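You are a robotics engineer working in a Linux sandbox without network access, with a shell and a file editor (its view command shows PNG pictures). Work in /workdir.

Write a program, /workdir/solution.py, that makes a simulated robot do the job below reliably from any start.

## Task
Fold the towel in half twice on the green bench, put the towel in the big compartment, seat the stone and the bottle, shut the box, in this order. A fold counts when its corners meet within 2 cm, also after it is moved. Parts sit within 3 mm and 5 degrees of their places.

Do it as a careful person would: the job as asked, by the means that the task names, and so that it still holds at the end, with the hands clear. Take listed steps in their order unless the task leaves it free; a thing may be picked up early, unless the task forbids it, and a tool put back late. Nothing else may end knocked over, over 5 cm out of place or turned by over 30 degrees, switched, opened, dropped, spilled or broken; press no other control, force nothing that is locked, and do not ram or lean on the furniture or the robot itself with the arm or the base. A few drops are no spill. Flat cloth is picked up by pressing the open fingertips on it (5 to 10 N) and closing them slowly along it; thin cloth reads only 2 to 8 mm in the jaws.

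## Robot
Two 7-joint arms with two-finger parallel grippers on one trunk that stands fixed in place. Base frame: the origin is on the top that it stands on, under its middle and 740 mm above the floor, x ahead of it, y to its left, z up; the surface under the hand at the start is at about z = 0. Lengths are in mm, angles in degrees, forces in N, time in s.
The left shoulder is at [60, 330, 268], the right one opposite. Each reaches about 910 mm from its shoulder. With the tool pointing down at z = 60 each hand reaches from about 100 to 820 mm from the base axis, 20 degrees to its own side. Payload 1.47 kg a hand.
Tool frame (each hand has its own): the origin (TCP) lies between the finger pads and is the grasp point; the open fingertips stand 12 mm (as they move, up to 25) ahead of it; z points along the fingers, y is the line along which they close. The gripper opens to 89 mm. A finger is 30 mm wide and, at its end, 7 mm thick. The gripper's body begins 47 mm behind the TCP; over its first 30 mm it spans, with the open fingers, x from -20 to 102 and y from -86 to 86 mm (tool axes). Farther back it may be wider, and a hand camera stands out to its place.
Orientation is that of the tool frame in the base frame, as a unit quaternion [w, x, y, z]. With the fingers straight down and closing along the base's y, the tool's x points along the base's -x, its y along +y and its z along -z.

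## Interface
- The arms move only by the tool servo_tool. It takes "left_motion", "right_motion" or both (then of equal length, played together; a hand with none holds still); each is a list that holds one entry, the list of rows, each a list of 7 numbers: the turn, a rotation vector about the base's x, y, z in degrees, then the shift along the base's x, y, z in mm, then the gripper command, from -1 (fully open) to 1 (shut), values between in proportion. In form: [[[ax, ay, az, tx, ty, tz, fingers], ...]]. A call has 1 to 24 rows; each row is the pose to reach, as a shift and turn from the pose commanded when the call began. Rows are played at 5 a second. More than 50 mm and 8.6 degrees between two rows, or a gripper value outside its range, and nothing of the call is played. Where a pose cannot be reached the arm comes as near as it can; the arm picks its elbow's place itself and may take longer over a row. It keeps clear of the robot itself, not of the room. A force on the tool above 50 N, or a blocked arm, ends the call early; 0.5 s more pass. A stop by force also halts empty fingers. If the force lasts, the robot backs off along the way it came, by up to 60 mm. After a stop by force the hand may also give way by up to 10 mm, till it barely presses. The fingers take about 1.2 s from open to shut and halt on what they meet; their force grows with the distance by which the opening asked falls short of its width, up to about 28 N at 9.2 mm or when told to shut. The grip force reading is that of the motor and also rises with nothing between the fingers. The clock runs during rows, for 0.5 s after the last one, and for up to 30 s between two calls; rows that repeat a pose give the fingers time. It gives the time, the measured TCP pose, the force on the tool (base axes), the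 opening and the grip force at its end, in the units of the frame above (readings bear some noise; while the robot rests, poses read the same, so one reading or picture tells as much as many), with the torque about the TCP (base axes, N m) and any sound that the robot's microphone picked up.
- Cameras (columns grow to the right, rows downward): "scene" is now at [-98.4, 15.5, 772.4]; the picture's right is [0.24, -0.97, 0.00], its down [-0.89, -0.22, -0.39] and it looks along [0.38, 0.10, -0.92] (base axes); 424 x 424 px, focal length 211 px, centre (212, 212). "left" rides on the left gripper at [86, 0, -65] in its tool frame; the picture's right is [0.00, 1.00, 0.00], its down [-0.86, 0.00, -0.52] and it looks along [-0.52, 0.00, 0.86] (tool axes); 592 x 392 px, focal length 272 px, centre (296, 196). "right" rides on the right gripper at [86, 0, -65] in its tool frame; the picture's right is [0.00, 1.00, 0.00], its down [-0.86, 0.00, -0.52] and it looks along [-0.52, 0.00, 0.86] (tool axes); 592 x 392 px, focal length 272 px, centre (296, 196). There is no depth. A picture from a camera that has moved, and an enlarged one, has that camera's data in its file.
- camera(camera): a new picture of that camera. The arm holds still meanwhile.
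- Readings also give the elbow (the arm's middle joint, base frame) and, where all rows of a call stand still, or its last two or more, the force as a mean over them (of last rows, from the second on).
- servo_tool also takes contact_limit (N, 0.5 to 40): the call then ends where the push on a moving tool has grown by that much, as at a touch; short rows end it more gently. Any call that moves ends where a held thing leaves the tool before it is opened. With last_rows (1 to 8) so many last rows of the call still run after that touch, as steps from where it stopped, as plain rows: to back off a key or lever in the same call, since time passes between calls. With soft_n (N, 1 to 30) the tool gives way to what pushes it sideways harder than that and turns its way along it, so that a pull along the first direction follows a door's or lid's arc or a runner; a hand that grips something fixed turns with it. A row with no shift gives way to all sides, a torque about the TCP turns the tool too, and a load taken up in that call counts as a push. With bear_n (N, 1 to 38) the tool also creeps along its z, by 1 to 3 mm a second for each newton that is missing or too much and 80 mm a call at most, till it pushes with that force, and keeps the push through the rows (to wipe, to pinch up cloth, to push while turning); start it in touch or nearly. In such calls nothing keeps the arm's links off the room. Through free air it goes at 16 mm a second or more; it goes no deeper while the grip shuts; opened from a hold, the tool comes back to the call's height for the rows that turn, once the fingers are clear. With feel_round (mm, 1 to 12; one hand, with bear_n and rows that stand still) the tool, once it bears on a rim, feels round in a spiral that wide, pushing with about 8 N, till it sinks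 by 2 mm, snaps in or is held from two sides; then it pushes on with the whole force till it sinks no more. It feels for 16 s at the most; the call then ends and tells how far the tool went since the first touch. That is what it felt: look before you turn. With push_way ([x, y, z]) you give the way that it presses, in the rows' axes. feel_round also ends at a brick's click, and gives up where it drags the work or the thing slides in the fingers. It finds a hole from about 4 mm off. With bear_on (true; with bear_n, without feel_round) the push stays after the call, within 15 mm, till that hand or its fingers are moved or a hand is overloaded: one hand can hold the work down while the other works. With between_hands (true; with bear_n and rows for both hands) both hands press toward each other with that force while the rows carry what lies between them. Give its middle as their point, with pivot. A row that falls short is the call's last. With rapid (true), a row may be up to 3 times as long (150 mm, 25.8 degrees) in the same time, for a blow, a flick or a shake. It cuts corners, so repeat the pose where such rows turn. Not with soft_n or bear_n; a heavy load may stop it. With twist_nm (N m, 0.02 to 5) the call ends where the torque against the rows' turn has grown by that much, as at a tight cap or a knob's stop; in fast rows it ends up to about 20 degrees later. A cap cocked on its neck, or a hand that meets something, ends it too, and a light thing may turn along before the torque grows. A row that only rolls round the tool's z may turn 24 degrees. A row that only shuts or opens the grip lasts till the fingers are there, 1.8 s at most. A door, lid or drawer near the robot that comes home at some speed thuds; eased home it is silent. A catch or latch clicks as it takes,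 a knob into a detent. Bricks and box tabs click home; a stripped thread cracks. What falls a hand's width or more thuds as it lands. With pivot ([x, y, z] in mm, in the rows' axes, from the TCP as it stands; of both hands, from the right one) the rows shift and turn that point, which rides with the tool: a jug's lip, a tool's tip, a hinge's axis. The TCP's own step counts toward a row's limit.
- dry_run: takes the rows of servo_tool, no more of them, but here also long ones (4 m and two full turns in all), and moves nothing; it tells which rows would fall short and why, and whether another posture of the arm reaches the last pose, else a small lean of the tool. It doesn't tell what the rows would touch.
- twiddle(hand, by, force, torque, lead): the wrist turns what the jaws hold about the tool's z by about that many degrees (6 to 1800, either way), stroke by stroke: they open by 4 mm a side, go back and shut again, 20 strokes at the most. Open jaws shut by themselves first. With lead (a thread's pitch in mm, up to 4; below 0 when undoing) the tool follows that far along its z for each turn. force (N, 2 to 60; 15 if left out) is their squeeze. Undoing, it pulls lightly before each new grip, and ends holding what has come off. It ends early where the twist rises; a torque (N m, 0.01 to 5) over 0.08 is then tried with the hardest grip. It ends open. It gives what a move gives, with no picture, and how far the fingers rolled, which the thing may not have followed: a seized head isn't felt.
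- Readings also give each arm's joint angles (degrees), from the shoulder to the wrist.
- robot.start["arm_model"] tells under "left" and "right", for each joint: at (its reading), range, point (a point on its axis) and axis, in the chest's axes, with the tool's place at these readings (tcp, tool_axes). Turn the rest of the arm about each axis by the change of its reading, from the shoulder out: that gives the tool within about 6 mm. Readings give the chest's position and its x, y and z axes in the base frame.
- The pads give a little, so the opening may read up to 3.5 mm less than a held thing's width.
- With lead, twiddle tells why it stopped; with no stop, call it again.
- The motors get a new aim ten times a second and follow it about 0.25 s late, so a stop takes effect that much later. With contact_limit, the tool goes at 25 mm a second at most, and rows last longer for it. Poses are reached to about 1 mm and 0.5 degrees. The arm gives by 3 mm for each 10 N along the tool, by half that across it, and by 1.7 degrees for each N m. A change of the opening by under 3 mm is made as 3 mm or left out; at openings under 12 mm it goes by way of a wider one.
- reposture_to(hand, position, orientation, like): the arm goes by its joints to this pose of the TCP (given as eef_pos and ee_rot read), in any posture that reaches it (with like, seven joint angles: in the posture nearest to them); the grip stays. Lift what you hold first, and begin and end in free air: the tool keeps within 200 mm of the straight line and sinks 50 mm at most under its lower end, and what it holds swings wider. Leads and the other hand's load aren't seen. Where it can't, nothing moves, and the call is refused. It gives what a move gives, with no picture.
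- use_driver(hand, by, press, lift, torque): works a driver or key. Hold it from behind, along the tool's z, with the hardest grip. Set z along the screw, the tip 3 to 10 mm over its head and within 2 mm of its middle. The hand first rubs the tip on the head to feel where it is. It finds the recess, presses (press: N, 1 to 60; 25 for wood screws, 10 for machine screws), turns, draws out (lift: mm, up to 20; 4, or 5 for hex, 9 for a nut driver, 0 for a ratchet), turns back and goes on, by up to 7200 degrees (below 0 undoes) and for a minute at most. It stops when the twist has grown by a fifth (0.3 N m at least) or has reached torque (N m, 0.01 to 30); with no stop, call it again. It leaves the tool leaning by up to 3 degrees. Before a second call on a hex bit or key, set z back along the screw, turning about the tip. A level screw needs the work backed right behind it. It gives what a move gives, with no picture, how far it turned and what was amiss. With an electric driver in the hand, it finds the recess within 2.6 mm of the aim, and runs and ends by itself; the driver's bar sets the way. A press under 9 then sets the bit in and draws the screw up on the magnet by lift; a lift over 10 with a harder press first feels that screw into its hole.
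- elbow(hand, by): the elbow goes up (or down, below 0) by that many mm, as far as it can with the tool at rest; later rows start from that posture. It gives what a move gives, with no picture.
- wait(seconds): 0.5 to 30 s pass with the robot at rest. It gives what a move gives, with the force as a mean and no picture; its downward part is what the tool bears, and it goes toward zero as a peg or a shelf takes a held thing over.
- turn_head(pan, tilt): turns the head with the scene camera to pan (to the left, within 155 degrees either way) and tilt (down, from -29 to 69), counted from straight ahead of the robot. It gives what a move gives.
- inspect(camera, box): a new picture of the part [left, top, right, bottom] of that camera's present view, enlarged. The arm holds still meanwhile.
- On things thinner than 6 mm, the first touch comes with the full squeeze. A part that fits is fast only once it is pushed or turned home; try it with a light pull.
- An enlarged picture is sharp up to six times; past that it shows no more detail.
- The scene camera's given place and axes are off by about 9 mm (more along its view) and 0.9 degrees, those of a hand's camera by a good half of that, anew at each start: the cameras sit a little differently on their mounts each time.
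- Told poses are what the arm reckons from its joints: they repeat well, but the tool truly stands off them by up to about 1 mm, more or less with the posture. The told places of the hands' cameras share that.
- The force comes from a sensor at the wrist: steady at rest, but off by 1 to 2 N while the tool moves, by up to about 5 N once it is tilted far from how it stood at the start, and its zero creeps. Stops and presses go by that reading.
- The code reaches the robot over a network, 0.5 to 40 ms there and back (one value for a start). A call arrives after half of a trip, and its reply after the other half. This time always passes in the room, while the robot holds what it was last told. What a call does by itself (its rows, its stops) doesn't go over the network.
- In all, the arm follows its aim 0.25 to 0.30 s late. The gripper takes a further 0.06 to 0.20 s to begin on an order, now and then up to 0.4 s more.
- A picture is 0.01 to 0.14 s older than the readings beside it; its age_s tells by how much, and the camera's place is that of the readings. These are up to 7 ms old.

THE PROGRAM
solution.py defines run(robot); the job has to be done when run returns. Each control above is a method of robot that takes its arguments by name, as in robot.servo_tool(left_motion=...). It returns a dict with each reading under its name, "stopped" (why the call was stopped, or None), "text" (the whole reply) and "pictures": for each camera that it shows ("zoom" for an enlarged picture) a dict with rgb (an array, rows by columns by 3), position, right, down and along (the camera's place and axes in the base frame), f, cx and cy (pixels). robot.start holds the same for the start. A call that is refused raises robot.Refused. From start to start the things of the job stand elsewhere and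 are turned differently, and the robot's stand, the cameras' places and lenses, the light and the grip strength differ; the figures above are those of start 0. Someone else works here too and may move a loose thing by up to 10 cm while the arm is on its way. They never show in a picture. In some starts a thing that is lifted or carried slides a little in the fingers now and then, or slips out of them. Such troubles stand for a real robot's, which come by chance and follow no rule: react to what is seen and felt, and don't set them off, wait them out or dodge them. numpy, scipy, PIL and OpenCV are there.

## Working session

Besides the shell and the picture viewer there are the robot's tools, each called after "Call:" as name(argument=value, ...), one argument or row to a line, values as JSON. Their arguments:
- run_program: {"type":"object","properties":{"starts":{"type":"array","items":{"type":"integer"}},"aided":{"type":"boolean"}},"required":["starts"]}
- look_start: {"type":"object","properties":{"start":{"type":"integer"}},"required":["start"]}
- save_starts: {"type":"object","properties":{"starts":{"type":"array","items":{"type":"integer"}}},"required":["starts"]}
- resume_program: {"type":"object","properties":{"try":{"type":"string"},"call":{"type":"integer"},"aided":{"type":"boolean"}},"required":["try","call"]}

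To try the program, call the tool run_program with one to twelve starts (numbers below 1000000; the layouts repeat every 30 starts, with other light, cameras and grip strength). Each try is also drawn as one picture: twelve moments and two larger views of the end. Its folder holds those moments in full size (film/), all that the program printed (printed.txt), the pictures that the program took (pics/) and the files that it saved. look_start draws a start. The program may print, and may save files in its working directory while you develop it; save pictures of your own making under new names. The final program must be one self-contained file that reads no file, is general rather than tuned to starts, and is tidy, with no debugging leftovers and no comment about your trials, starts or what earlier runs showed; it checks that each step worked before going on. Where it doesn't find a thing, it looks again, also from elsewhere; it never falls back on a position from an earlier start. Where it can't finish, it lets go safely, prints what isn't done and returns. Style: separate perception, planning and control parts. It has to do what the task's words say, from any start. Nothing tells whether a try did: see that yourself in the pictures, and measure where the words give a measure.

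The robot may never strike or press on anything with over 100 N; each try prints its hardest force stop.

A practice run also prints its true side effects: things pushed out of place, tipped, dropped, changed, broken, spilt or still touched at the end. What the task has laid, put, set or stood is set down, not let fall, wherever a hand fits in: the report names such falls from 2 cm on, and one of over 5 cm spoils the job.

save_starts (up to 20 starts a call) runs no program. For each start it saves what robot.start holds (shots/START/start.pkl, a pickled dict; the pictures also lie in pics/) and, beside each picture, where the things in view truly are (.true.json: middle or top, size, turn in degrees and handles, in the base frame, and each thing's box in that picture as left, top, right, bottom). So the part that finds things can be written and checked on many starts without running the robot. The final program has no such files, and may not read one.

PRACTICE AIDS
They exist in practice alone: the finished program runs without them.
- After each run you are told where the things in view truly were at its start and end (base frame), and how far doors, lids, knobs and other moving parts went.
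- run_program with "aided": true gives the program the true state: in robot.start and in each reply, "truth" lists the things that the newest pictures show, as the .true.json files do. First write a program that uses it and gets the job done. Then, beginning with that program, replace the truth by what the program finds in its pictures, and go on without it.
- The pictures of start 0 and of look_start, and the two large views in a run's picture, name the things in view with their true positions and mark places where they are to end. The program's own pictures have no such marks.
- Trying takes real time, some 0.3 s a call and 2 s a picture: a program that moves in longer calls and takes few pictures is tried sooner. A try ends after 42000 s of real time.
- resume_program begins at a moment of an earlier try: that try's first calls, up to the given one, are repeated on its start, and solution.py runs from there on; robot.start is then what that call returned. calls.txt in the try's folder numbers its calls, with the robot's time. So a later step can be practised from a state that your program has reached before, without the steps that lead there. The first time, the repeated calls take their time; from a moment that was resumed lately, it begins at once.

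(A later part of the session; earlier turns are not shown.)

```bash
cd /workdir && cat > dev/t10.py <<'EOF'
from t9 import *
for s,ys in ((0,(140,158)),(1,(-135,-155)),(7,(142,160)),(11,(-135,-155)),(19,(-142,-160))):
  room,th=true_room(s); room=room.without(*SEATS); n=room.walls[0][1]
  E=np.array([np.r_[room.bench.centre+n*345+left_of(n)*a,heading(-n)] for a in range(-590,591,2)])
  for y in ys:
    e=E[np.abs(E[:,1]-y).argmin()]
    for hand in HANDS:
      R=[]
      for p,aside,t,lean in itertools.product((60,90),(-35,0,35),range(0,360,45),(0,12,24)):
        fr=np.array([placed(e,p+d,aside,t) for d in range(0,300,30)])
        R.append((round(poise((Jaw(hand,1,lean),),[fr],0.,[0.],room,50.)[1].min()),p,aside,t,lean))
      print(s,y,hand,sorted(R)[::-1][:3],sorted(r for r in R if r[4]==0)[::-1][:2])
EOF
cd dev && python3 t10.py
```

```text
0 140 left [(-8, 90, -35, 315, 12), (-14, 60, -35, 315, 12), (-15, 90, 0, 315, 24)] [(-33, 90, -35, 315, 0), (-33, 90, -35, 270, 0)]
0 140 right [(14, 90, 35, 45, 24), (13, 90, 0, 90, 24), (6, 90, -35, 90, 24)] [(-8, 90, 0, 315, 0), (-8, 90, 0, 270, 0)]
0 158 left [(-14, 90, 0, 315, 24), (-14, 60, 0, 315, 24), (-19, 90, 35, 0, 24)] [(-44, 90, -35, 315, 0), (-44, 90, -35, 270, 0)]
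0 158 right [(29, 90, -35, 90, 24), (21, 60, -35, 90, 24), (12, 90, -35, 90, 12)] [(-18, 90, 0, 315, 0), (-18, 90, 0, 270, 0)]
1 -135 left [(27, 90, 35, 90, 24), (23, 90, -35, 135, 24), (18, 90, 0, 90, 24)] [(-5, 90, 0, 315, 0), (-5, 90, 0, 270, 0)]
1 -135 right [(-7, 90, 35, 225, 12), (-15, 90, 35, 90, 24), (-21, 90, 0, 225, 24)] [(-32, 90, 35, 315, 0), (-32, 90, 35, 270, 0)]
1 -155 left [(32, 90, 35, 90, 24), (22, 60, 35, 90, 24), (19, 90, 35, 90, 12)] [(-15, 90, 35, 315, 0), (-15, 90, 35, 270, 0)]
1 -155 right [(-13, 90, 0, 225, 24), (-13, 60, 0, 225, 24), (-18, 90, 35, 225, 12)] [(-43, 90, 35, 315, 0), (-43, 90, 35, 270, 0)]
7 142 left [(-6, 90, -35, 315, 12), (-8, 90, -35, 90, 24), (-8, 60, -35, 315, 12)] [(-31, 90, -35, 315, 0), (-31, 90, -35, 270, 0)]
7 142 right [(38, 90, -35, 90, 24), (35, 90, 0, 90, 24), (26, 90, 35, 45, 24)] [(4, 90, 0, 315, 0), (4, 90, 0, 270, 0)]
7 160 left [(-11, 90, 0, 315, 24), (-11, 60, 0, 315, 24), (-16, 90, -35, 315, 12)] [(-41, 90, -35, 315, 0), (-41, 90, -35, 270, 0)]
7 160 right [(50, 90, -35, 90, 24), (35, 60, -35, 90, 24), (30, 90, -35, 90, 12)] [(-4, 90, -35, 315, 0), (-4, 90, -35, 270, 0)]
11 -135 left [(14, 90, -35, 135, 24), (11, 90, 0, 90, 24), (6, 90, -35, 135, 12)] [(-11, 90, 0, 315, 0), (-11, 90, 0, 270, 0)]
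11 -135 right [(-11, 90, 35, 225, 12), (-18, 90, 35, 90, 24), (-19, 90, 35, 180, 12)] [(-32, 90, 35, 315, 0), (-32, 90, 35, 225, 0)]
11 -155 left [(23, 90, 35, 90, 24), (17, 60, 35, 90, 24), (13, 90, 35, 90, 12)] [(-20, 90, 0, 315, 0), (-20, 90, 0, 270, 0)]
11 -155 right [(-15, 90, 0, 225, 24), (-15, 60, 0, 225, 24), (-19, 90, 35, 180, 12)] [(-45, 90, 35, 315, 0), (-45, 90, 35, 270, 0)]
19 -142 left [(43, 90, 35, 90, 24), (35, 90, 0, 90, 24), (29, 90, 0, 135, 24)] [(3, 90, 0, 315, 0), (3, 90, 0, 270, 0)]
19 -142 right [(-7, 90, 35, 225, 12), (-7, 60, 35, 225, 12), (-8, 90, 35, 90, 24)] [(-32, 90, 35, 315, 0), (-32, 90, 35, 270, 0)]
19 -160 left [(50, 90, 35, 90, 24), (37, 60, 35, 90, 24), (35, 90, 0, 135, 24)] [(2, 90, 35, 315, 0), (2, 90, 35, 270, 0)]
19 -160 right [(-12, 90, 0, 225, 24), (-12, 60, 0, 225, 24), (-17, 90, 35, 225, 12)] [(-42, 90, 35, 315, 0), (-42, 90, 35, 270, 0)]
```

```bash
cd /workdir && head -3 dev/e60.py | cut -c1-200; cat > dev/e76.py <<'EOF'
import os
START = int(os.getcwd().split('start')[-1].split('/')[0]); LIMIT = 1500; OVER = 32.
def edge_frames(f):
    t = _S['truth']['green bench']; n = left_of(direction(t['yaw'])); n = n * np.sign(n @ f.place.wall[1])
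    return np.array([np.r_[np.array(t['top'][:2]) + n * 345 + left_of(n) * a, heading(-n)] for a in range(-590, 591, 10)])
def scoop_state(E, s, z, o, T): return np.r_[placed(E, s + o / 2 * np.cos(np.radians(T))), z + o / 2 * np.sin(np.radians(T)), T][None]
def arrive(f, jaw, state, o):
    f.let_go(); p = f.place; p.rest(other(jaw.hand)); p.rise(jaw.hand); f.arms.grip({jaw.hand: o})
    p.travel(jaw.hand, jaw.pose(state[0] + [0, 0, 0, 10, 0], o)); f.stance, f.state = (jaw,), state; f.arms.move({jaw.hand: jaw.pose(state[0], o)}, step=20., settle=1)
def to_edge(f, S, side, g, T, length=150.):
    P = f.planner; room = f.place.room.without('towel'); E = edge_frames(f); best = None
    free = np.min([room.clearance(placed(E, a, b)[:, :2]) for a in np.arange(40, max(length, 250), 30) for b in (-78, -40, 0, 40, 78)], axis=0)
    for jaw in [Jaw(h, s) for h in HANDS for s in (1, -1)]:
        L = placed(E, 0., side * (g - 75))
        c = P._passing((jaw,), [(placed(L, a), h, t, o) for a, h, t, o in ((-20, 60, T, 60.), (12, 0, T, 60.), (60, 200, 0, 3.), (100, 0, 0, 3.))]) + tightness(free) + norm(E[:, :2] - S[:2]) / 100 + 3 * (jaw.side == side)
        if best is None or c.min() < best[0]: best = c.min(), jaw, E[c.argmin()]
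    c, jaw, e = best
    if not np.isfinite(c): return None
    M = placed(S, 92., 75. * side); G = placed(e, 92. - OVER); G[2] = M[2] + wrap(G[2] - M[2]); V = placed(G, 60.)
    opts = [(P._passing((j,), [((fr + [0, 0, t])[None], 0., 0., 80.) for fr in (M, (M + V) / 2, V, G)])[0] + abs(abs(t) - 90) / 50, j, t) for j in [Jaw(h, s) for h in HANDS for s in (1, -1)] for t in (0, 45, -45, 90)]
    c2, j, t = min(opts, key=lambda o: o[0]); note('EDGE', c, jaw, e, c2, j, t, M, G)
    if not np.isfinite(c2): return None
    st = [np.r_[fr + [0, 0, t], 2., 0.][None] for fr in (M, V, G)]; rub = Rub(80., 80., 0., 0., 8.)
    arrive(f, j, st[0] + [0, 0, 0, 75, 0], 80.); f._touch(st[0][:, :3], rub); f._play([st[0]] * 3, bear_n=6.); f._glide(st[1:], 12., settle=2, bear_n=6.)
    f._glide([f._at_height(80.)], 20.); peek2('pushed', f); L = placed(e, 0., side * (g - 75)); tw('pushed', placed(e, 0., -75. * side))
    return jaw, L
def scoop(f, jaw, L, T):
    o = 64. if T > 40 else 76.
    arrive(f, jaw, scoop_state(L, -44, 60, o, T), o)
    f._glide([scoop_state(L, *k, o, T) for k in ((-44, -6), (-28, -23))], 12., settle=1, contact_limit=5.); peek2('low', f)
    f._glide([scoop_state(L, *k, o, T) for k in ((-8, -23), (-6, 3))], 6., settle=1); peek2('raised', f)
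    ops = np.r_[np.linspace(o, 0, 9), 0, 0]; f._play([scoop_state(L, -6, 3, x, T) for x in ops], ops); f._play([f.state] * 2)
    note('bitten', [(f.arms.width(jaw.hand), 0)]); peek2('bitten', f); tw('bitten', L); f._check_grip()
def edge_stow(f, hold):
    side = hold.stroke.side; S = stack_at(hold.bites[0], hold.stroke); HIST.append('E')
    for k in range(4):
        useB = (START // 2 + k // 2) % 2; g = (45., 62.)[(START + k) % 2]
        if useB != (k > 0 and wasB): S, side = placed(S, 0., 0., 90. * side), -side
        wasB = useB
        for T in (45., 35.)[START % 3 == 0:]:
            got = to_edge(f, S, side, g, T)
            if got: break
        else: raise TimeoutError
        jaw, L = got; scoop(f, jaw, L, T)
        K = lambda a, h, t=0.: np.r_[placed(L, a), h, t][None]
        f._glide([K(5, 60, 30), K(45, 130, 10), K(90, 190)], 20., settle=2); peek2('carried', f); tw('carried', L)
        f._glide([K(70 + a, h) for a, h in ((165, 190), (162, 122), (115, 98), (70, 62), (38, 28), (28, 9))], 16., settle=1); peek2('laid', f)
        f._play([f.state] * 4, [8., 13., 17., 17.]); f._glide([K(70, 11)], 6.); f._glide([f._at_height(70.)], 15.)
        stroke = Stroke('stow', (side * g,), 150.); guess = placed(L, 70., -side * g); S = f._find_stack(stroke, guess, 0.)
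        peek2('loosed', f); D = tw('loosed', guess); HIST.append(f"{'AB'[useB]}{g:.0f}t{T:.0f}={D[5]}")
        if D[5] > 70: break
    raise TimeoutError
_make2 = Folder.make
def _make3(f, holds):
    if holds[0].stroke.kind != 'stow': return _make2(f, holds)
    try: edge_stow(f, holds[0])
    except Trouble: raise TimeoutError
Folder.make = _make3
EOF
sh dev/b.sh dev/cloth.py dev/nop.py dev/e76.py; python3 dev/chk.py
```

```text
head: cannot open 'dev/e60.py' for reading: No such file or directory
Traceback (most recent call last):
  File "/workdir/dev/build.py", line 5, in <module>
    extra='' if sys.argv[1]=='final' else ''.join('\n\n'+open(f).read() for f in sys.argv[1:])
                                          ~~~~~~~^^^^^^^^^^^^^^^^^^^^^^^^^^^^^^^^^^^^^^^^^^^^^
  File "/workdir/dev/build.py", line 5, in <genexpr>
    extra='' if sys.argv[1]=='final' else ''.join('\n\n'+open(f).read() for f in sys.argv[1:])
                                                         ~~~~^^^
FileNotFoundError: [Errno 2] No such file or directory: 'dev/nop.py'
```

```bash
cd /workdir && ls -la . | head -30; ls dev | tr '\n' ' '; ls -la src; ls runs | wc -l; ls runs | tail -14; ls runs/191_start150 | wc -l; df -h . | tail -1; wc -l solution.py
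```

```text
total 248
drwxr-xr-x  16 agent agent   4096 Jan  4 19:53 .
drwxr-xr-x  22 root  root    4096 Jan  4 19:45 ..
drwxr-xr-x   4 agent agent   4096 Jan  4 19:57 dev
drwxr-xr-x   2 agent agent   4096 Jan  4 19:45 pics
drwxr-xr-x 449 agent agent  20480 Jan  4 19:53 runs
drwxr-xr-x  22 agent agent   4096 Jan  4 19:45 shots
-rw-r--r--   1 agent agent 164728 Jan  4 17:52 solution.py
drwxr-xr-x   2 agent agent   4096 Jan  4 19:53 src
drwxr-xr-x   2 agent agent   4096 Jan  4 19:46 src_v1
drwxr-xr-x   2 agent agent   4096 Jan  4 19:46 src_v2
drwxr-xr-x   2 agent agent   4096 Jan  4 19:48 src_v3
drwxr-xr-x   2 agent agent   4096 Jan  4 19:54 src_v4
drwxr-xr-x   2 agent agent   4096 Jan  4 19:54 src_v5
drwxr-xr-x   2 agent agent   4096 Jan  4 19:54 src_v6
drwxr-xr-x   2 agent agent   4096 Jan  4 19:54 src_v7
drwxr-xr-x   2 agent agent   4096 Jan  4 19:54 src_v8
drwxr-xr-x   3 agent agent   4096 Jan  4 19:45 start0
__pycache__ air.py air0.py all.py b.sh bite.py bite2.py build.py calib.py calib2.py calib3.py calib4.py cat.py chk.py cloth.py colors.py course9.pkl cs.py cu.py data e1.py e10.py e11.py e12.py e2.py e20.py e21.py e22.py e23.py e24.py e3.py e30.py e31.py e32.py e33.py e34.py e35.py e36.py e37.py e38.py e39.py e4.py e40.py e41.py e42.py e43.py e44.py e45.py e46.py e47.py e48.py e49.py e5.py e50.py e51.py e52.py e53.py e54.py e55.py e6.py e7.py e76.py e8.py e9.py ed.py edge1.py fake.py feas.py fl.py heap.py hk.py hooks.py iklog.pkl iktest.py kn.py last.sh lg.sh lib.py logs.sh m.png m1.png m2.png maps.png maps.py maps2.py mont.py off.py p1.py p2.py pl1.py queue.json res.py rigid.py sc1.py seen.py sh.py show.py side.py space.py st1.py st2.py st3.py stow.py survey.py survey0.png survey1.png sv.py t1.py t10.py t2.py t3.py t4.py t5.py t6.py t9.py tail.py towels.png tr0.py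 tr1.py tr2.py tr3.py truth.py tw0.py tw1.py tw2.py var.py views.py x1.py x2.py xl2.py xlib.py zv.py zz.py total 188
drwxr-xr-x  2 agent agent  4096 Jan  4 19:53 .
drwxr-xr-x 16 agent agent  4096 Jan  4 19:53 ..
-rw-r--r--  1 agent agent  8607 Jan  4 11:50 a_head.py
-rw-r--r--  1 agent agent  5050 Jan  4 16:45 b_view.py
-rw-r--r--  1 agent agent 16215 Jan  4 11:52 c_edges.py
-rw-r--r--  1 agent agent 11022 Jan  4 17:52 d_towel.py
-rw-r--r--  1 agent agent  8026 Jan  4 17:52 e_arm.py
-rw-r--r--  1 agent agent  5466 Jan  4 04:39 f_route.py
-rw-r--r--  1 agent agent  7263 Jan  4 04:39 g_parts.py
-rw-r--r--  1 agent agent 36280 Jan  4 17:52 g_strokes.py
-rw-r--r--  1 agent agent 20504 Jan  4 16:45 h_control.py
-rw-r--r--  1 agent agent  9086 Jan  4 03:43 i_parts.py
-rw-r--r--  1 agent agent  5653 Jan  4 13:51 i_unfurl.py
-rw-r--r--  1 agent agent 22114 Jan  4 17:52 j_folder.py
-rw-r--r--  1 agent agent  1292 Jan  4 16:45 k_job.py
447
190_start6
190_start9
191_start150
191_start151
191_start152
191_start153
191_start154
191_start155
191_start156
191_start157
191_start158
191_start159
191_start160
191_start161
0
/dev/vda        252G  5.9G   76G   8% /
3138 solution.py
```

```bash
cd /workdir && cp solution.py /tmp/sol191.py && echo "LIMIT = 3600" > dev/e75.py && sh dev/b.sh dev/cloth.py dev/e75.py && diff solution.py /tmp/sol191.py && echo same
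for d in runs/*; do [ -n "$(ls $d)" ] && echo $d; done | cut -d/ -f2 | cut -d_ -f1 | uniq | tail -3
cat > dev/nop.py <<'EOF'
def _seat2(p, name): raise TimeoutError
Packer.seat = _seat2
EOF
cat > dev/fs.py <<'EOF'
import sys,glob,cv2,numpy as np,re
# fs.py "tag:idx,tag:idx" RUN...
rows=[]
for r in sys.argv[2:]:
    row=[]
    for t in sys.argv[1].split(','):
        t,i=(t.split(':')+['0'])[:2]; fs=sorted(glob.glob(f'/workdir/runs/{r}/f[0-9]*_{t}.png'),key=lambda f:int(re.search(r'/f(\d+)_',f)[1]))
        im=cv2.imread(fs[int(i)]) if -len(fs)<=int(i)<len(fs) else np.zeros((256,256,3),np.uint8)
        if not row: cv2.putText(im,r.replace('start',''),(150,20),0,.6,(0,255,255))
        row.append(im)
    rows.append(np.hstack(row))
k=max(1,7//len(row)); rows+=[0*rows[0]]*(-len(rows)%k)
cv2.imwrite('/workdir/dev/m.png',np.vstack([np.hstack(rows[i:i+k]) for i in range(0,len(rows),k)]))
EOF
cat > dev/vs.py <<'EOF'
from views import *
ims=[]
for c in sys.argv[2:]:
    v=load(f'/workdir/runs/{sys.argv[1]}/v{int(c):03d}.pkl'); im=v.rgb.astype(np.uint8); h=int(os.environ.get('H',260)); im=cv2.resize(im,(im.shape[1]*h//im.shape[0],h),interpolation=cv2.INTER_AREA); cv2.putText(im,c,(4,14),0,.5,(255,255,0)); ims.append(im)
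save(ims,int(os.environ.get('N',4)))
EOF
sh dev/b.sh dev/cloth.py dev/nop.py dev/e76.py; python3 dev/chk.py; grep -n "START" dev/e5*.py dev/e4*.py | head -3
```

```text
same
162
163
164
```

Call:
run_program(
  starts=[2,3,4,5,6,8,10,12,15,18],
  aided=true,
)

```text
start 2: the program ran to its end; ended at 736 s after 483 calls; force stops 0; side effects: none; picture: runs/192_start2/film.png
truly, at the start (base frame, mm): towel middle [263.0, -210.0, 16.0], its own corners [[285.0, -199.0, 1.0], [306.0, -176.0, 23.0], [284.0, -136.0, 14.0], [218.0, -295.0, 1.0]], 28% lying open; green bench top [126.0, -187.0, 0.0], turned 89.0 degrees; big compartment top [328.0, 191.0, 6.0], turned 164.0 degrees; cleaning kit box middle [320.0, 162.0, 31.0], turned 164.0 degrees; oilstone middle [425.0, -170.0, 13.0], turned -143.0 degrees; dropper bottle middle [346.0, -352.0, 23.0], turned -98.0 degrees; kit box lid middle [41.0, -532.0, 20.0], turned 89.0 degrees
truly, at the end (base frame, mm): towel middle [346.0, -134.0, 7.0], its own corners [[432.0, -89.0, 4.0], [415.0, -77.0, 9.0], [422.0, -63.0, 1.0], [420.0, -60.0, 2.0]], 24% lying open; green bench top [126.0, -187.0, 0.0], turned 89.0 degrees; big compartment top [328.0, 191.0, 6.0], turned 164.0 degrees; cleaning kit box middle [320.0, 162.0, 31.0], turned 164.0 degrees; oilstone middle [331.0, -503.0, 13.0], turned 40.0 degrees; dropper bottle middle [294.0, -643.0, 23.0], turned -9.0 degrees; kit box lid middle [41.0, -532.0, 20.0], turned 89.0 degrees
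!stone is not in fingers|shift|!hem of T stands across fin|halve|8|shift|!T is jammed between finger|flip|25|E|B45t45=30|B62t45=32|A45t45=33|A62t45=31|31|22|min

start 3: the program ran to its end; ended at 566 s after 381 calls; force stops 0; side effects: none; picture: runs/192_start3/film.png
truly, at the start (base frame, mm): towel middle [317.0, -187.0, 16.0], its own corners [[339.0, -185.0, 1.0], [356.0, -121.0, 7.0], [337.0, -122.0, 7.0], [261.0, -284.0, 1.0]], 29% lying open; green bench top [196.0, -212.0, 0.0], turned 95.0 degrees; big compartment top [252.0, 51.0, 6.0], turned -15.0 degrees; cleaning kit box middle [260.0, 81.0, 31.0], turned -15.0 degrees; oilstone middle [355.0, -324.0, 13.0], turned -89.0 degrees; dropper bottle middle [453.0, -502.0, 23.0], turned -139.0 degrees; kit box lid middle [170.0, -620.0, 20.0], turned -135.0 degrees
truly, at the end (base frame, mm): towel middle [424.0, -304.0, 8.0], its own corners [[510.0, -250.0, 1.0], [485.0, -234.0, 4.0], [505.0, -255.0, 13.0], [508.0, -247.0, 4.0]], 25% lying open; green bench top [196.0, -212.0, 0.0], turned 95.0 degrees; big compartment top [252.0, 51.0, 6.0], turned -15.0 degrees; cleaning kit box middle [260.0, 81.0, 31.0], turned -15.0 degrees; oilstone middle [441.0, -641.0, 13.0], turned -89.0 degrees; dropper bottle middle [453.0, -502.0, 23.0], turned -139.0 degrees; kit box lid middle [170.0, -620.0, 20.0], turned -135.0 degrees
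shift|halve|11|flip|21|E|B62t35=27|B45t35=35|A62t35=33|A45t35=30|30|19|min

start 4: the program ran to its end; ended at 619 s after 411 calls; force stops 0; side effects: none; picture: runs/192_start4/film.png
truly, at the start (base frame, mm): towel middle [258.0, -100.0, 17.0], its own corners [[274.0, -101.0, 1.0], [311.0, -44.0, 6.0], [302.0, -35.0, 6.0], [199.0, -192.0, 1.0]], 26% lying open; green bench top [172.0, -148.0, 0.0], turned 93.0 degrees; big compartment top [274.0, 177.0, 6.0], turned -132.0 degrees; cleaning kit box middle [297.0, 156.0, 31.0], turned -132.0 degrees; oilstone middle [435.0, -209.0, 13.0], turned 27.0 degrees; dropper bottle middle [230.0, -328.0, 23.0], turned -27.0 degrees; kit box lid middle [255.0, -597.0, 20.0], turned 80.0 degrees
truly, at the end (base frame, mm): towel middle [412.0, -319.0, 9.0], its own corners [[495.0, -371.0, 1.0], [472.0, -376.0, 12.0], [470.0, -389.0, 9.0], [491.0, -380.0, 3.0]], 22% lying open; green bench top [172.0, -148.0, 0.0], turned 93.0 degrees; big compartment top [274.0, 177.0, 6.0], turned -132.0 degrees; cleaning kit box middle [297.0, 156.0, 31.0], turned -132.0 degrees; oilstone middle [-18.0, -657.0, 13.0], turned -18.0 degrees; dropper bottle middle [9.0, -551.0, 23.0], turned -32.0 degrees; kit box lid middle [257.0, -597.0, 20.0], turned 80.0 degrees
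!bottle is not in fingers|!second corner of T was not|halve|5|flip|25|E|A45t45=25|A62t45=18|B45t45=24|B62t45=32|32|20|min

start 5: the program ran to its end; ended at 966 s after 579 calls; force stops 0; side effects: none; picture: runs/192_start5/film.png
truly, at the start (base frame, mm): towel middle [252.0, 42.0, 18.0], its own corners [[270.0, 50.0, 1.0], [282.0, 113.0, 26.0], [289.0, 98.0, 42.0], [212.0, -70.0, 1.0]], 26% lying open; green bench top [150.0, 38.0, 0.0], turned 96.0 degrees; big compartment top [295.0, 355.0, 6.0], turned -2.0 degrees; cleaning kit box middle [296.0, 386.0, 31.0], turned -2.0 degrees; oilstone middle [411.0, -6.0, 13.0], turned 30.0 degrees; dropper bottle middle [412.0, -352.0, 23.0], turned 126.0 degrees; kit box lid middle [335.0, -181.0, 20.0], turned 96.0 degrees
truly, at the end (base frame, mm): towel middle [380.0, -291.0, 11.0], its own corners [[467.0, -342.0, 12.0], [490.0, -338.0, 1.0], [396.0, -352.0, 3.0], [456.0, -337.0, 3.0]], 23% lying open; green bench top [150.0, 38.0, 0.0], turned 96.0 degrees; big compartment top [295.0, 355.0, 6.0], turned -2.0 degrees; cleaning kit box middle [296.0, 386.0, 31.0], turned -2.0 degrees; dropper bottle middle [-146.0, 495.0, 23.0], turned 126.0 degrees; kit box lid middle [309.0, 114.0, 20.0], turned 85.0 degrees
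!no clear way for right arm|!no clear way for left arm|!no clear way for left arm|!a posture was refused: it |halve|48|shift|shift|shift|flip|52|E|A62t45=54|A45t45=95|95|23|min

start 6: the program ran to its end; ended at 497 s after 342 calls; force stops 0; side effects: shop towel is still touched; picture: runs/192_start6/film.png
truly, at the start (base frame, mm): towel middle [362.0, -228.0, 15.0], its own corners [[379.0, -208.0, 1.0], [401.0, -161.0, 12.0], [402.0, -211.0, 26.0], [313.0, -344.0, 1.0]], 28% lying open; green bench top [199.0, -209.0, 0.0], turned 96.0 degrees; big compartment top [193.0, 124.0, 6.0], turned -162.0 degrees; cleaning kit box middle [203.0, 95.0, 31.0], turned -162.0 degrees; oilstone middle [477.0, -340.0, 13.0], turned -31.0 degrees; dropper bottle middle [473.0, -469.0, 23.0], turned -20.0 degrees; kit box lid middle [307.0, -517.0, 20.0], turned 172.0 degrees
truly, at the end (base frame, mm): towel middle [462.0, -337.0, 38.0], its own corners [[482.0, -307.0, 132.0], [475.0, -304.0, 127.0], [488.0, -212.0, 1.0], [486.0, -297.0, 124.0]], 25% lying open; green bench top [199.0, -209.0, 0.0], turned 96.0 degrees; big compartment top [193.0, 124.0, 6.0], turned -162.0 degrees; cleaning kit box middle [203.0, 95.0, 31.0], turned -162.0 degrees; oilstone middle [93.0, -709.0, 13.0], turned -166.0 degrees; dropper bottle middle [473.0, -469.0, 23.0], turned -20.0 degrees; kit box lid middle [315.0, -611.0, 20.0], turned -69.0 degrees
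!lid is not in fingers|halve|6|flip|17|E|B45t35=18|B62t35=27|!an edge of T is not where |162|16|min

start 8: the program ran to its end; ended at 507 s after 345 calls; force stops 0; side effects: shop towel is still touched; picture: runs/192_start8/film.png
truly, at the start (base frame, mm): towel middle [220.0, -145.0, 15.0], its own corners [[241.0, -145.0, 1.0], [281.0, -96.0, 4.0], [270.0, -136.0, 23.0], [138.0, -231.0, 1.0]], 28% lying open; green bench top [175.0, -183.0, 0.0], turned 95.0 degrees; big compartment top [188.0, 89.0, 6.0], turned 7.0 degrees; cleaning kit box middle [184.0, 120.0, 31.0], turned 7.0 degrees; oilstone middle [387.0, -29.0, 13.0], turned -171.0 degrees; dropper bottle middle [503.0, -595.0, 23.0], turned -45.0 degrees; kit box lid middle [301.0, -436.0, 20.0], turned 86.0 degrees
truly, at the end (base frame, mm): towel middle [444.0, -286.0, 54.0], its own corners [[436.0, -342.0, 117.0], [499.0, -330.0, 113.0], [476.0, -340.0, 131.0], [451.0, -347.0, 124.0]], 15% lying open; green bench top [175.0, -183.0, 0.0], turned 95.0 degrees; big compartment top [188.0, 89.0, 6.0], turned 7.0 degrees; cleaning kit box middle [184.0, 120.0, 31.0], turned 7.0 degrees; oilstone middle [67.0, -654.0, 13.0], turned 8.0 degrees; dropper bottle middle [503.0, -595.0, 23.0], turned -45.0 degrees; kit box lid middle [274.0, -632.0, 20.0], turned 86.0 degrees
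!a posture was refused: it |shift|halve|8|flip|13|E|A45t45=15|!an edge of T is not where |64|16|min

start 10: the program ran to its end; ended at 493 s after 330 calls; force stops 0; side effects: none; picture: runs/192_start10/film.png
truly, at the start (base frame, mm): towel middle [313.0, -142.0, 18.0], its own corners [[331.0, -134.0, 1.0], [345.0, -89.0, 25.0], [344.0, -82.0, 29.0], [264.0, -241.0, 1.0]], 26% lying open; green bench top [162.0, -165.0, 0.0], turned 87.0 degrees; big compartment top [221.0, 153.0, 6.0], turned -110.0 degrees; cleaning kit box middle [250.0, 142.0, 31.0], turned -110.0 degrees; oilstone middle [295.0, -299.0, 13.0], turned -113.0 degrees; dropper bottle middle [298.0, -406.0, 23.0], turned -178.0 degrees; kit box lid middle [95.0, -567.0, 20.0], turned -38.0 degrees
truly, at the end (base frame, mm): towel middle [369.0, -254.0, 6.0], its own corners [[429.0, -326.0, 7.0], [390.0, -242.0, 1.0], [429.0, -279.0, 1.0], [430.0, -307.0, 1.0]], 25% lying open; green bench top [162.0, -165.0, 0.0], turned 87.0 degrees; big compartment top [221.0, 153.0, 6.0], turned -110.0 degrees; cleaning kit box middle [250.0, 142.0, 31.0], turned -110.0 degrees; oilstone middle [358.0, -630.0, 13.0], turned 112.0 degrees; dropper bottle middle [298.0, -406.0, 23.0], turned -178.0 degrees; kit box lid middle [95.0, -567.0, 20.0], turned -38.0 degrees
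halve|8|flip|12|E|B45t45=14|B62t45=23|!an edge of T is not where |93|16|min

start 12: the program ran to its end; ended at 619 s after 397 calls; force stops 0; side effects: none; picture: runs/192_start12/film.png
truly, at the start (base frame, mm): towel middle [312.0, -173.0, 17.0], its own corners [[333.0, -167.0, 1.0], [371.0, -119.0, 12.0], [370.0, -162.0, 26.0], [246.0, -274.0, 1.0]], 27% lying open; green bench top [161.0, -174.0, 0.0], turned 87.0 degrees; big compartment top [312.0, 158.0, 6.0], turned -18.0 degrees; cleaning kit box middle [322.0, 188.0, 31.0], turned -18.0 degrees; oilstone middle [182.0, -347.0, 13.0], turned 22.0 degrees; dropper bottle middle [434.0, -297.0, 23.0], turned -116.0 degrees; kit box lid middle [151.0, -562.0, 20.0], turned -164.0 degrees
truly, at the end (base frame, mm): towel middle [341.0, -169.0, 12.0], its own corners [[410.0, -144.0, 1.0], [438.0, -223.0, 1.0], [400.0, -170.0, 5.0], [413.0, -149.0, 3.0]], 23% lying open; green bench top [161.0, -174.0, 0.0], turned 87.0 degrees; big compartment top [312.0, 158.0, 6.0], turned -18.0 degrees; cleaning kit box middle [322.0, 188.0, 31.0], turned -18.0 degrees; oilstone middle [182.0, -347.0, 13.0], turned 22.0 degrees; dropper bottle middle [349.0, -495.0, 23.0], turned -25.0 degrees; kit box lid middle [151.0, -562.0, 20.0], turned -164.0 degrees
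shift|halve|5|flip|19|E|A45t35=19|A62t35=18|B45t35=33|B62t35=84|84|19|min

start 15: the program ran to its end; ended at 612 s after 396 calls; force stops 0; side effects: none; picture: runs/192_start15/film.png
truly, at the start (base frame, mm): towel middle [230.0, -130.0, 16.0], its own corners [[249.0, -126.0, 1.0], [281.0, -99.0, 27.0], [282.0, -97.0, 27.0], [157.0, -223.0, 1.0]], 26% lying open; green bench top [156.0, -174.0, 0.0], turned 96.0 degrees; big compartment top [244.0, 143.0, 6.0], turned 128.0 degrees; cleaning kit box middle [220.0, 124.0, 31.0], turned 128.0 degrees; oilstone middle [446.0, -339.0, 13.0], turned -32.0 degrees; dropper bottle middle [192.0, -363.0, 23.0], turned 122.0 degrees; kit box lid middle [327.0, -545.0, 20.0], turned 85.0 degrees
truly, at the end (base frame, mm): towel middle [380.0, -171.0, 8.0], its own corners [[359.0, -99.0, 3.0], [410.0, -120.0, 23.0], [409.0, -103.0, 14.0], [389.0, -101.0, 10.0]], 19% lying open; green bench top [156.0, -174.0, 0.0], turned 96.0 degrees; big compartment top [244.0, 143.0, 6.0], turned 128.0 degrees; cleaning kit box middle [220.0, 124.0, 31.0], turned 128.0 degrees; oilstone middle [65.0, -670.0, 13.0], turned 14.0 degrees; dropper bottle middle [192.0, -363.0, 23.0], turned 122.0 degrees; kit box lid middle [327.0, -545.0, 20.0], turned 85.0 degrees
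shift|halve|5|flip|10|E|B62t35=11|B45t35=23|A62t35=44|A45t35=59|59|21|min

start 18: the program ran to its end; ended at 774 s after 513 calls; force stops 0; side effects: none; picture: runs/192_start18/film.png
truly, at the start (base frame, mm): towel middle [288.0, -200.0, 16.0], its own corners [[313.0, -198.0, 1.0], [343.0, -189.0, 24.0], [335.0, -154.0, 21.0], [227.0, -262.0, 1.0]], 25% lying open; green bench top [186.0, -147.0, 0.0], turned 95.0 degrees; big compartment top [186.0, 105.0, 6.0], turned -83.0 degrees; cleaning kit box middle [217.0, 109.0, 31.0], turned -83.0 degrees; oilstone middle [432.0, -174.0, 13.0], turned -177.0 degrees; dropper bottle middle [425.0, -412.0, 23.0], turned -4.0 degrees; kit box lid middle [289.0, -551.0, 20.0], turned -171.0 degrees
truly, at the end (base frame, mm): towel middle [400.0, -256.0, 4.0], its own corners [[481.0, -301.0, 13.0], [484.0, -321.0, 1.0], [484.0, -324.0, 2.0], [490.0, -294.0, 1.0]], 28% lying open; green bench top [186.0, -147.0, 0.0], turned 95.0 degrees; big compartment top [186.0, 105.0, 6.0], turned -83.0 degrees; cleaning kit box middle [217.0, 109.0, 31.0], turned -83.0 degrees; oilstone middle [48.0, -658.0, 13.0], turned 3.0 degrees; dropper bottle middle [471.0, -513.0, 23.0], turned 89.0 degrees; kit box lid middle [289.0, -551.0, 20.0], turned -171.0 degrees
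spread|spread|halve|12|!T is jammed between finger|!T is jammed between finger|flip|24|E|B45t35=31|B62t35=34|A45t35=31|A62t35=31|31|24|min
```

```bash
cd /workdir && python3 dev/fs.py pushed,low,raised,carried,laid,loosed,carried:1 192_start2 192_start6 192_start8 192_start10 192_start12 192_start15; for s in 6 8 10 12 15; do echo == $s; awk '/EDGE/{p=1} p' runs/192_start$s/log.txt | grep "TOWEL pushed\|TOWEL loosed\|bitten \[" | cut -d' ' -f3- | sed 's/TOWEL //' | head -9 | paste - - - ; done
```

```text
== 6
pushed top 19 [[-18,-2,0],[-31,-12,3],[-26,-9,-9],[-28,-11,-3]] 7 17	bitten [(12.0, 0)]	loosed top 29 [[-33,-15,1],[-33,-19,16],[-41,-27,2],[-40,-24,4]] 12 18
pushed top 21 [[-19,-1,0],[-21,-6,11],[-27,-10,-9],[-27,-7,0]] 11 21	bitten [(6.0, 0)]	loosed top 25 [[-21,-3,5],[-19,-6,20],[-35,-16,1],[-33,-10,8]] 14 27
pushed top 14 [[-29,18,-6],[-26,14,4],[-20,4,-9],[-25,5,-3]] 11 18	bitten [(11.2, 0)]	
== 8
pushed top 15 [[-20,-3,5],[-30,-2,-9],[-29,-2,-7],[-27,-2,0]] 7 17	bitten [(13.9, 0)]	loosed top 19 [[-9,-8,13],[-19,-9,2],[-19,-7,4],[-15,-7,9]] 6 15
pushed top 14 [[-22,-3,3],[-30,-2,-10],[-30,0,-8],[-28,-2,-1]] 7 15	bitten [(13.6, 0)]	
== 10
pushed top 16 [[-24,10,-1],[-26,0,-13],[-26,0,-11],[-29,2,-6]] 7 16	bitten [(14.4, 0)]	loosed top 17 [[-3,13,9],[-10,4,1],[-9,4,3],[-5,4,5]] 4 14
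pushed top 15 [[-26,13,0],[-28,2,-11],[-27,2,-9],[-25,3,-2]] 7 15	bitten [(13.6, 0)]	loosed top 122 [[24,31,114],[4,22,115],[11,12,113],[23,20,110]] 12 23
pushed top 20 [[-29,39,-1],[-35,20,-6],[-41,30,-12],[-39,30,-5]] 10 20	bitten [(6.7, 0)]	
== 12
pushed top 23 [[-17,2,1],[-20,8,6],[-31,14,5],[-18,1,2]] 8 19	bitten [(6.8, 0)]	loosed top 22 [[-14,4,1],[-21,14,11],[-25,18,8],[-18,3,3]] 7 19
pushed top 22 [[-19,4,-5],[-29,12,9],[-33,17,5],[-24,3,0]] 8 22	bitten [(4.7, 0)]	loosed top 22 [[-16,6,1],[-21,14,8],[-25,20,6],[-19,5,3]] 7 18
pushed top 15 [[-24,-10,-14],[-22,-4,3],[-17,0,3],[-29,-8,-10]] 7 21	bitten [(11.5, 0)]	loosed top 130 [[-14,-49,105],[13,-37,121],[10,-31,115],[0,-45,130]] 18 33
== 15
pushed top 17 [[-26,11,0],[-29,5,-8],[-27,3,-6],[-31,6,-4]] 4 10	bitten [(5.3, 0)]	loosed top 16 [[-19,10,8],[-24,11,1],[-21,2,1],[-21,3,6]] 8 11
pushed top 16 [[-26,9,-1],[-29,9,-10],[-27,1,-8],[-29,3,-4]] 8 11	bitten [(6.8, 0)]	loosed top 130 [[14,46,127],[4,62,119],[6,45,130],[8,43,130]] 8 23
pushed top 48 [[73,-97,5],[48,-70,29],[55,-92,16],[63,-98,9]] 12 44	bitten [(10.3, 0)]	loosed top 44 [[53,-113,2],[18,-89,13],[26,-105,13],[46,-95,5]] 20 44
```

View /workdir/dev/m.png

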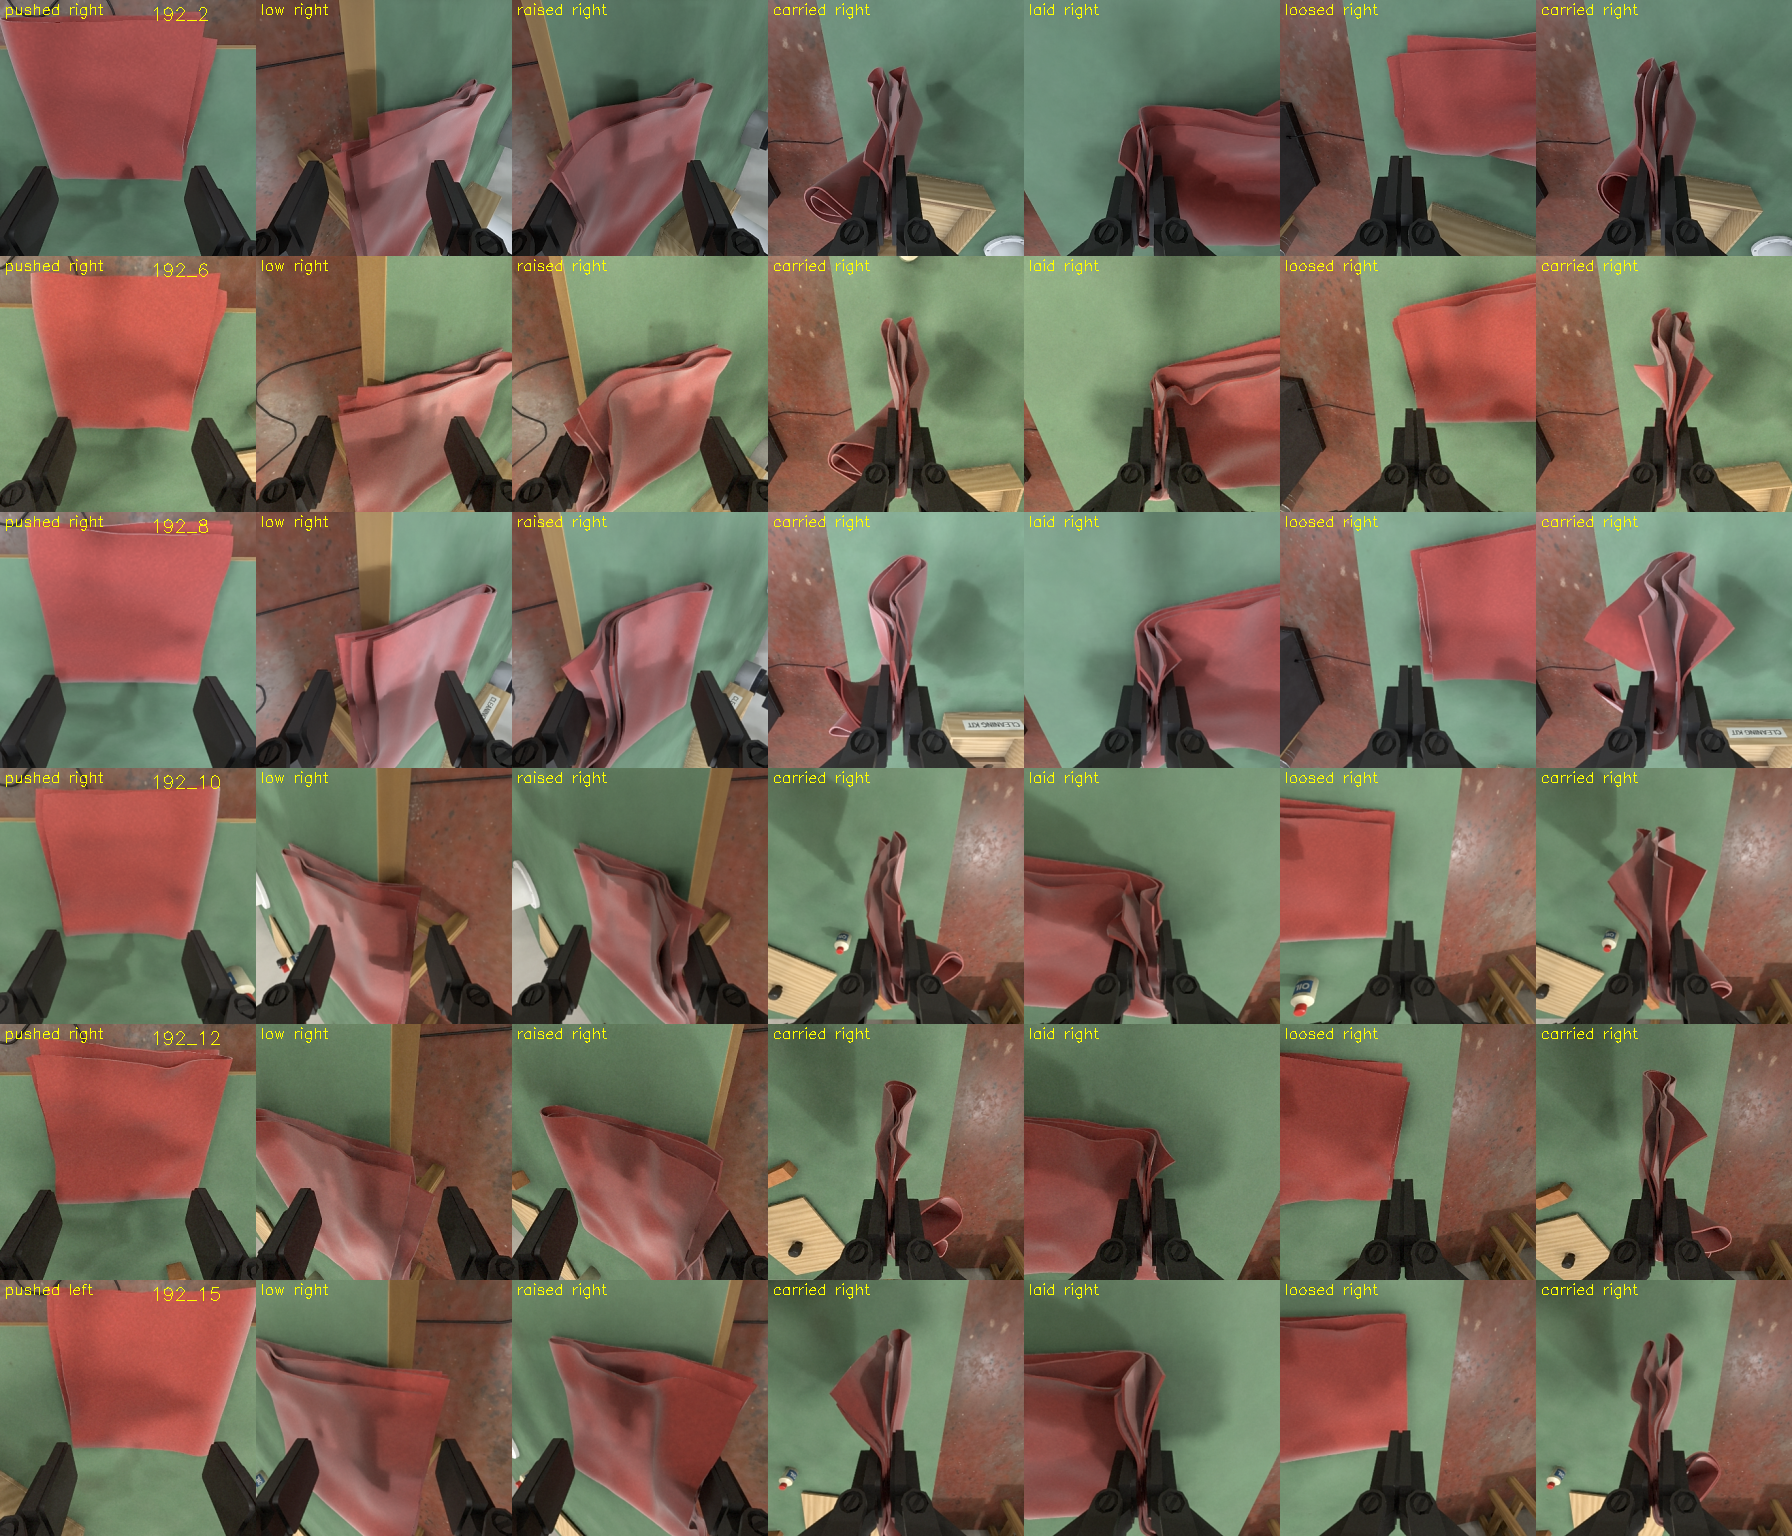

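```bash
cd /workdir/dev && cat > t11.py <<'EOF'
from t9 import *
np.set_printoptions(precision=1)
for d in sorted(glob.glob('/workdir/runs/192_*'))+sorted(glob.glob('/workdir/runs/16[0-4]_*'))[:14]:
    fs=sorted(glob.glob(d+'/s[0-9]*.pkl')); s=int(d.split('start')[1])%30
    if not fs: continue
    room,_=room_of(fs[0][14:]); T=true_room(s)[0].bench; n=room.walls[0][1]
    P=np.array([room.bench.centre+n*room.bench.size[1]/2+left_of(n)*a for a in (-400,0,400)])
    print(d[14:],T.distance(P),end=' | ')
EOF
python3 t11.py; sed -n 1,105p ../src/b_view.py
```

```text
192_start10 [9.2 9.2 9.3] | 192_start12 [-2.1  0.6  3.3] | 192_start15 [3.  2.7 2.4] | 192_start18 [7.3 4.5 1.7] | 192_start2 [5.1 3.9 2.6] | 192_start3 [-4.7 -1.7  1.2] | 192_start4 [7.6 4.  0.4] | 192_start5 [ 2.7  0.1 -2.5] | 192_start6 [ 2.2  7.  11.8] | 192_start8 [6.7 7.6 8.5] | 163_start5 [ 0.6 -0.6 -1.8] | 164_start0 [1.9 3.  4.1] | 164_start2 [4.9 3.7 2.6] | 164_start3 [8.8 8.8 8.8] | 164_start4 [15.3 10.7  6.1] | 164_start5 [ 2.1  0.  -2.1] | 164_start6 [ 6.2  9.5 12.8] | 164_start7 [2.9 1.9 1. ] | 164_start8 [2.6 6.1 9.7] | 

# ======================================================================================
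# Perception: cameras and colours
# ======================================================================================

class View:
    """One picture with its camera. `mount` corrects the told camera pose: a shift and a turn in its own axes."""

    def __init__(self, picture, mount, bench_tint=None):
        self.rgb = np.asarray(picture["rgb"], np.float32)
        self.linear = self.rgb ** 2 / 255
        self.greenness = self.linear[..., 1] - self.linear[..., 0]
        self.focal = float(picture["f"])
        self.middle = np.array([picture["cx"], picture["cy"]], float) - 0.5
        axes = np.array([picture["right"], picture["down"], picture["along"]], float).T
        self.told = Pose(np.array(picture["position"], float), Rotation.from_matrix(axes).as_matrix())
        self.pose = self.told.then(Pose(mount[:3], turn_matrix(mount[3:])))
        logs = np.log(cv2.GaussianBlur(self.rgb, (0, 0), 0.6) + 4.0)
        colours = np.stack([logs[..., 0] - logs[..., 1], logs[..., 1] - logs[..., 2], logs.mean(-1)], -1)
        self.bench_tint = self._bench_tint(colours, bench_tint)
        self.colours = colours - self.bench_tint

    @staticmethod
    def _bench_tint(colours, earlier):
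        green = (colours[..., 0] < -0.15) & (colours[..., 1] > 0.08) & (colours[..., 1] < 0.45) & (colours[..., 2] > 3.5)
        if green.mean() > 0.03:
            return np.median(colours[green], axis=0)
        return np.array([-0.28, 0.27, 4.6], np.float32) if earlier is None else earlier

    def mounted(self, mount):
        view = copy.copy(self)
        view.pose = self.told.then(Pose(mount[:3], turn_matrix(mount[3:])))
        return view

    def project(self, points):
        local = self.pose.inward(points)
        depth = np.where(local[..., 2:] > 1.0, local[..., 2:], 1e-3)
        return self.middle + self.focal * local[..., :2] / depth

    def rays(self, pixels):
        flat = (np.asarray(pixels, float) - self.middle) / self.focal
        return unit(np.concatenate([flat, np.ones(flat.shape[:-1] + (1,))], -1) @ self.pose.axes.T)

    def on_plane(self, pixels, z):
        rays = self.rays(pixels)
        return self.pose.point + rays * (z - self.pose.point[2]) / np.minimum(rays[..., 2:], -1e-3)

    def holds(self, pixels, border=1.0):
        size = np.array(self.rgb.shape[1::-1]) - 1
        return ((pixels >= border) & (pixels <= size - border)).all(-1)

    def sample(self, image, pixels, outside=0.0):
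        pixels = np.clip(pixels, -1e4, 1e4).astype(np.float32)
        sheet = pixels.reshape(-1, pixels.shape[-2], 2)
        values = cv2.remap(np.asarray(image, np.float32), sheet, None, cv2.INTER_LINEAR,
                           borderMode=cv2.BORDER_CONSTANT, borderValue=(outside,) * 3)
        return values.reshape(pixels.shape[:-1] + np.shape(image)[2:])

    def pixel_size(self, point):
        return self.pose.inward(point)[..., 2] / self.focal

    def material(self, name):
        """Mask of a material, told by its colour against that of the bench top."""
        red, yellow, light = np.moveaxis(self.colours, -1, 0)
        if name == "bench":
            return (red < 0.14) & (np.abs(yellow) < 0.2)
        if name == "towel":
            return (red > 0.42) & (yellow < -0.04 + 0.1 * (red - 0.9).clip(0)) & (light > -1.7)
        if name == "box":
            return (red > 0.2) & (yellow > -0.08) & ~self.material("towel")
        if name == "wood":
            return (red > 0.3) & (red < 0.62) & (yellow > -0.02) & (light > -1.0)
        if name == "stone":
            return (red > 0.58) & (yellow > 0.09) & (light > -1.2)
        if name == "dark":
            return (light < -0.75) & (red > 0.1) & (red < 0.7)
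        if name == "finger":
            return ndimage.binary_opening((red > 0.1) & (red < 0.45) & (light < -0.3), iterations=3)
        if name == "grey":
            return (red > 0.14) & (red < 0.42) & (yellow < -0.1)
        return (red > 0.14) & (red < 0.44) & (yellow < 0.03) & (light > -0.1)


class Grid:
    """Square cells on a level plane, for looking at the bench from straight above."""

    def __init__(self, centre, half_size, cell):
        self.cell = cell
        self.origin = np.asarray(centre, float)[:2] - half_size
        counts = np.ceil(2 * np.broadcast_to(half_size, 2) / cell).astype(int) + 1
        self.points = self.place(np.stack(np.meshgrid(np.arange(counts[0]), np.arange(counts[1])), -1))

    def place(self, cells):
        return self.origin + np.asarray(cells, float) * self.cell

    def cells(self, points):
        return (np.asarray(points, float)[..., :2] - self.origin) / self.cell

    def show(self, view, image, z, outside=0.0):
        return view.sample(image, view.project(at_height(self.points, z)), outside)

    def read(self, image, points, outside=0.0):
        cells = self.cells(points)
        return ndimage.map_coordinates(np.asarray(image, float), [cells[..., 1], cells[..., 0]], order=1, cval=outside)
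```

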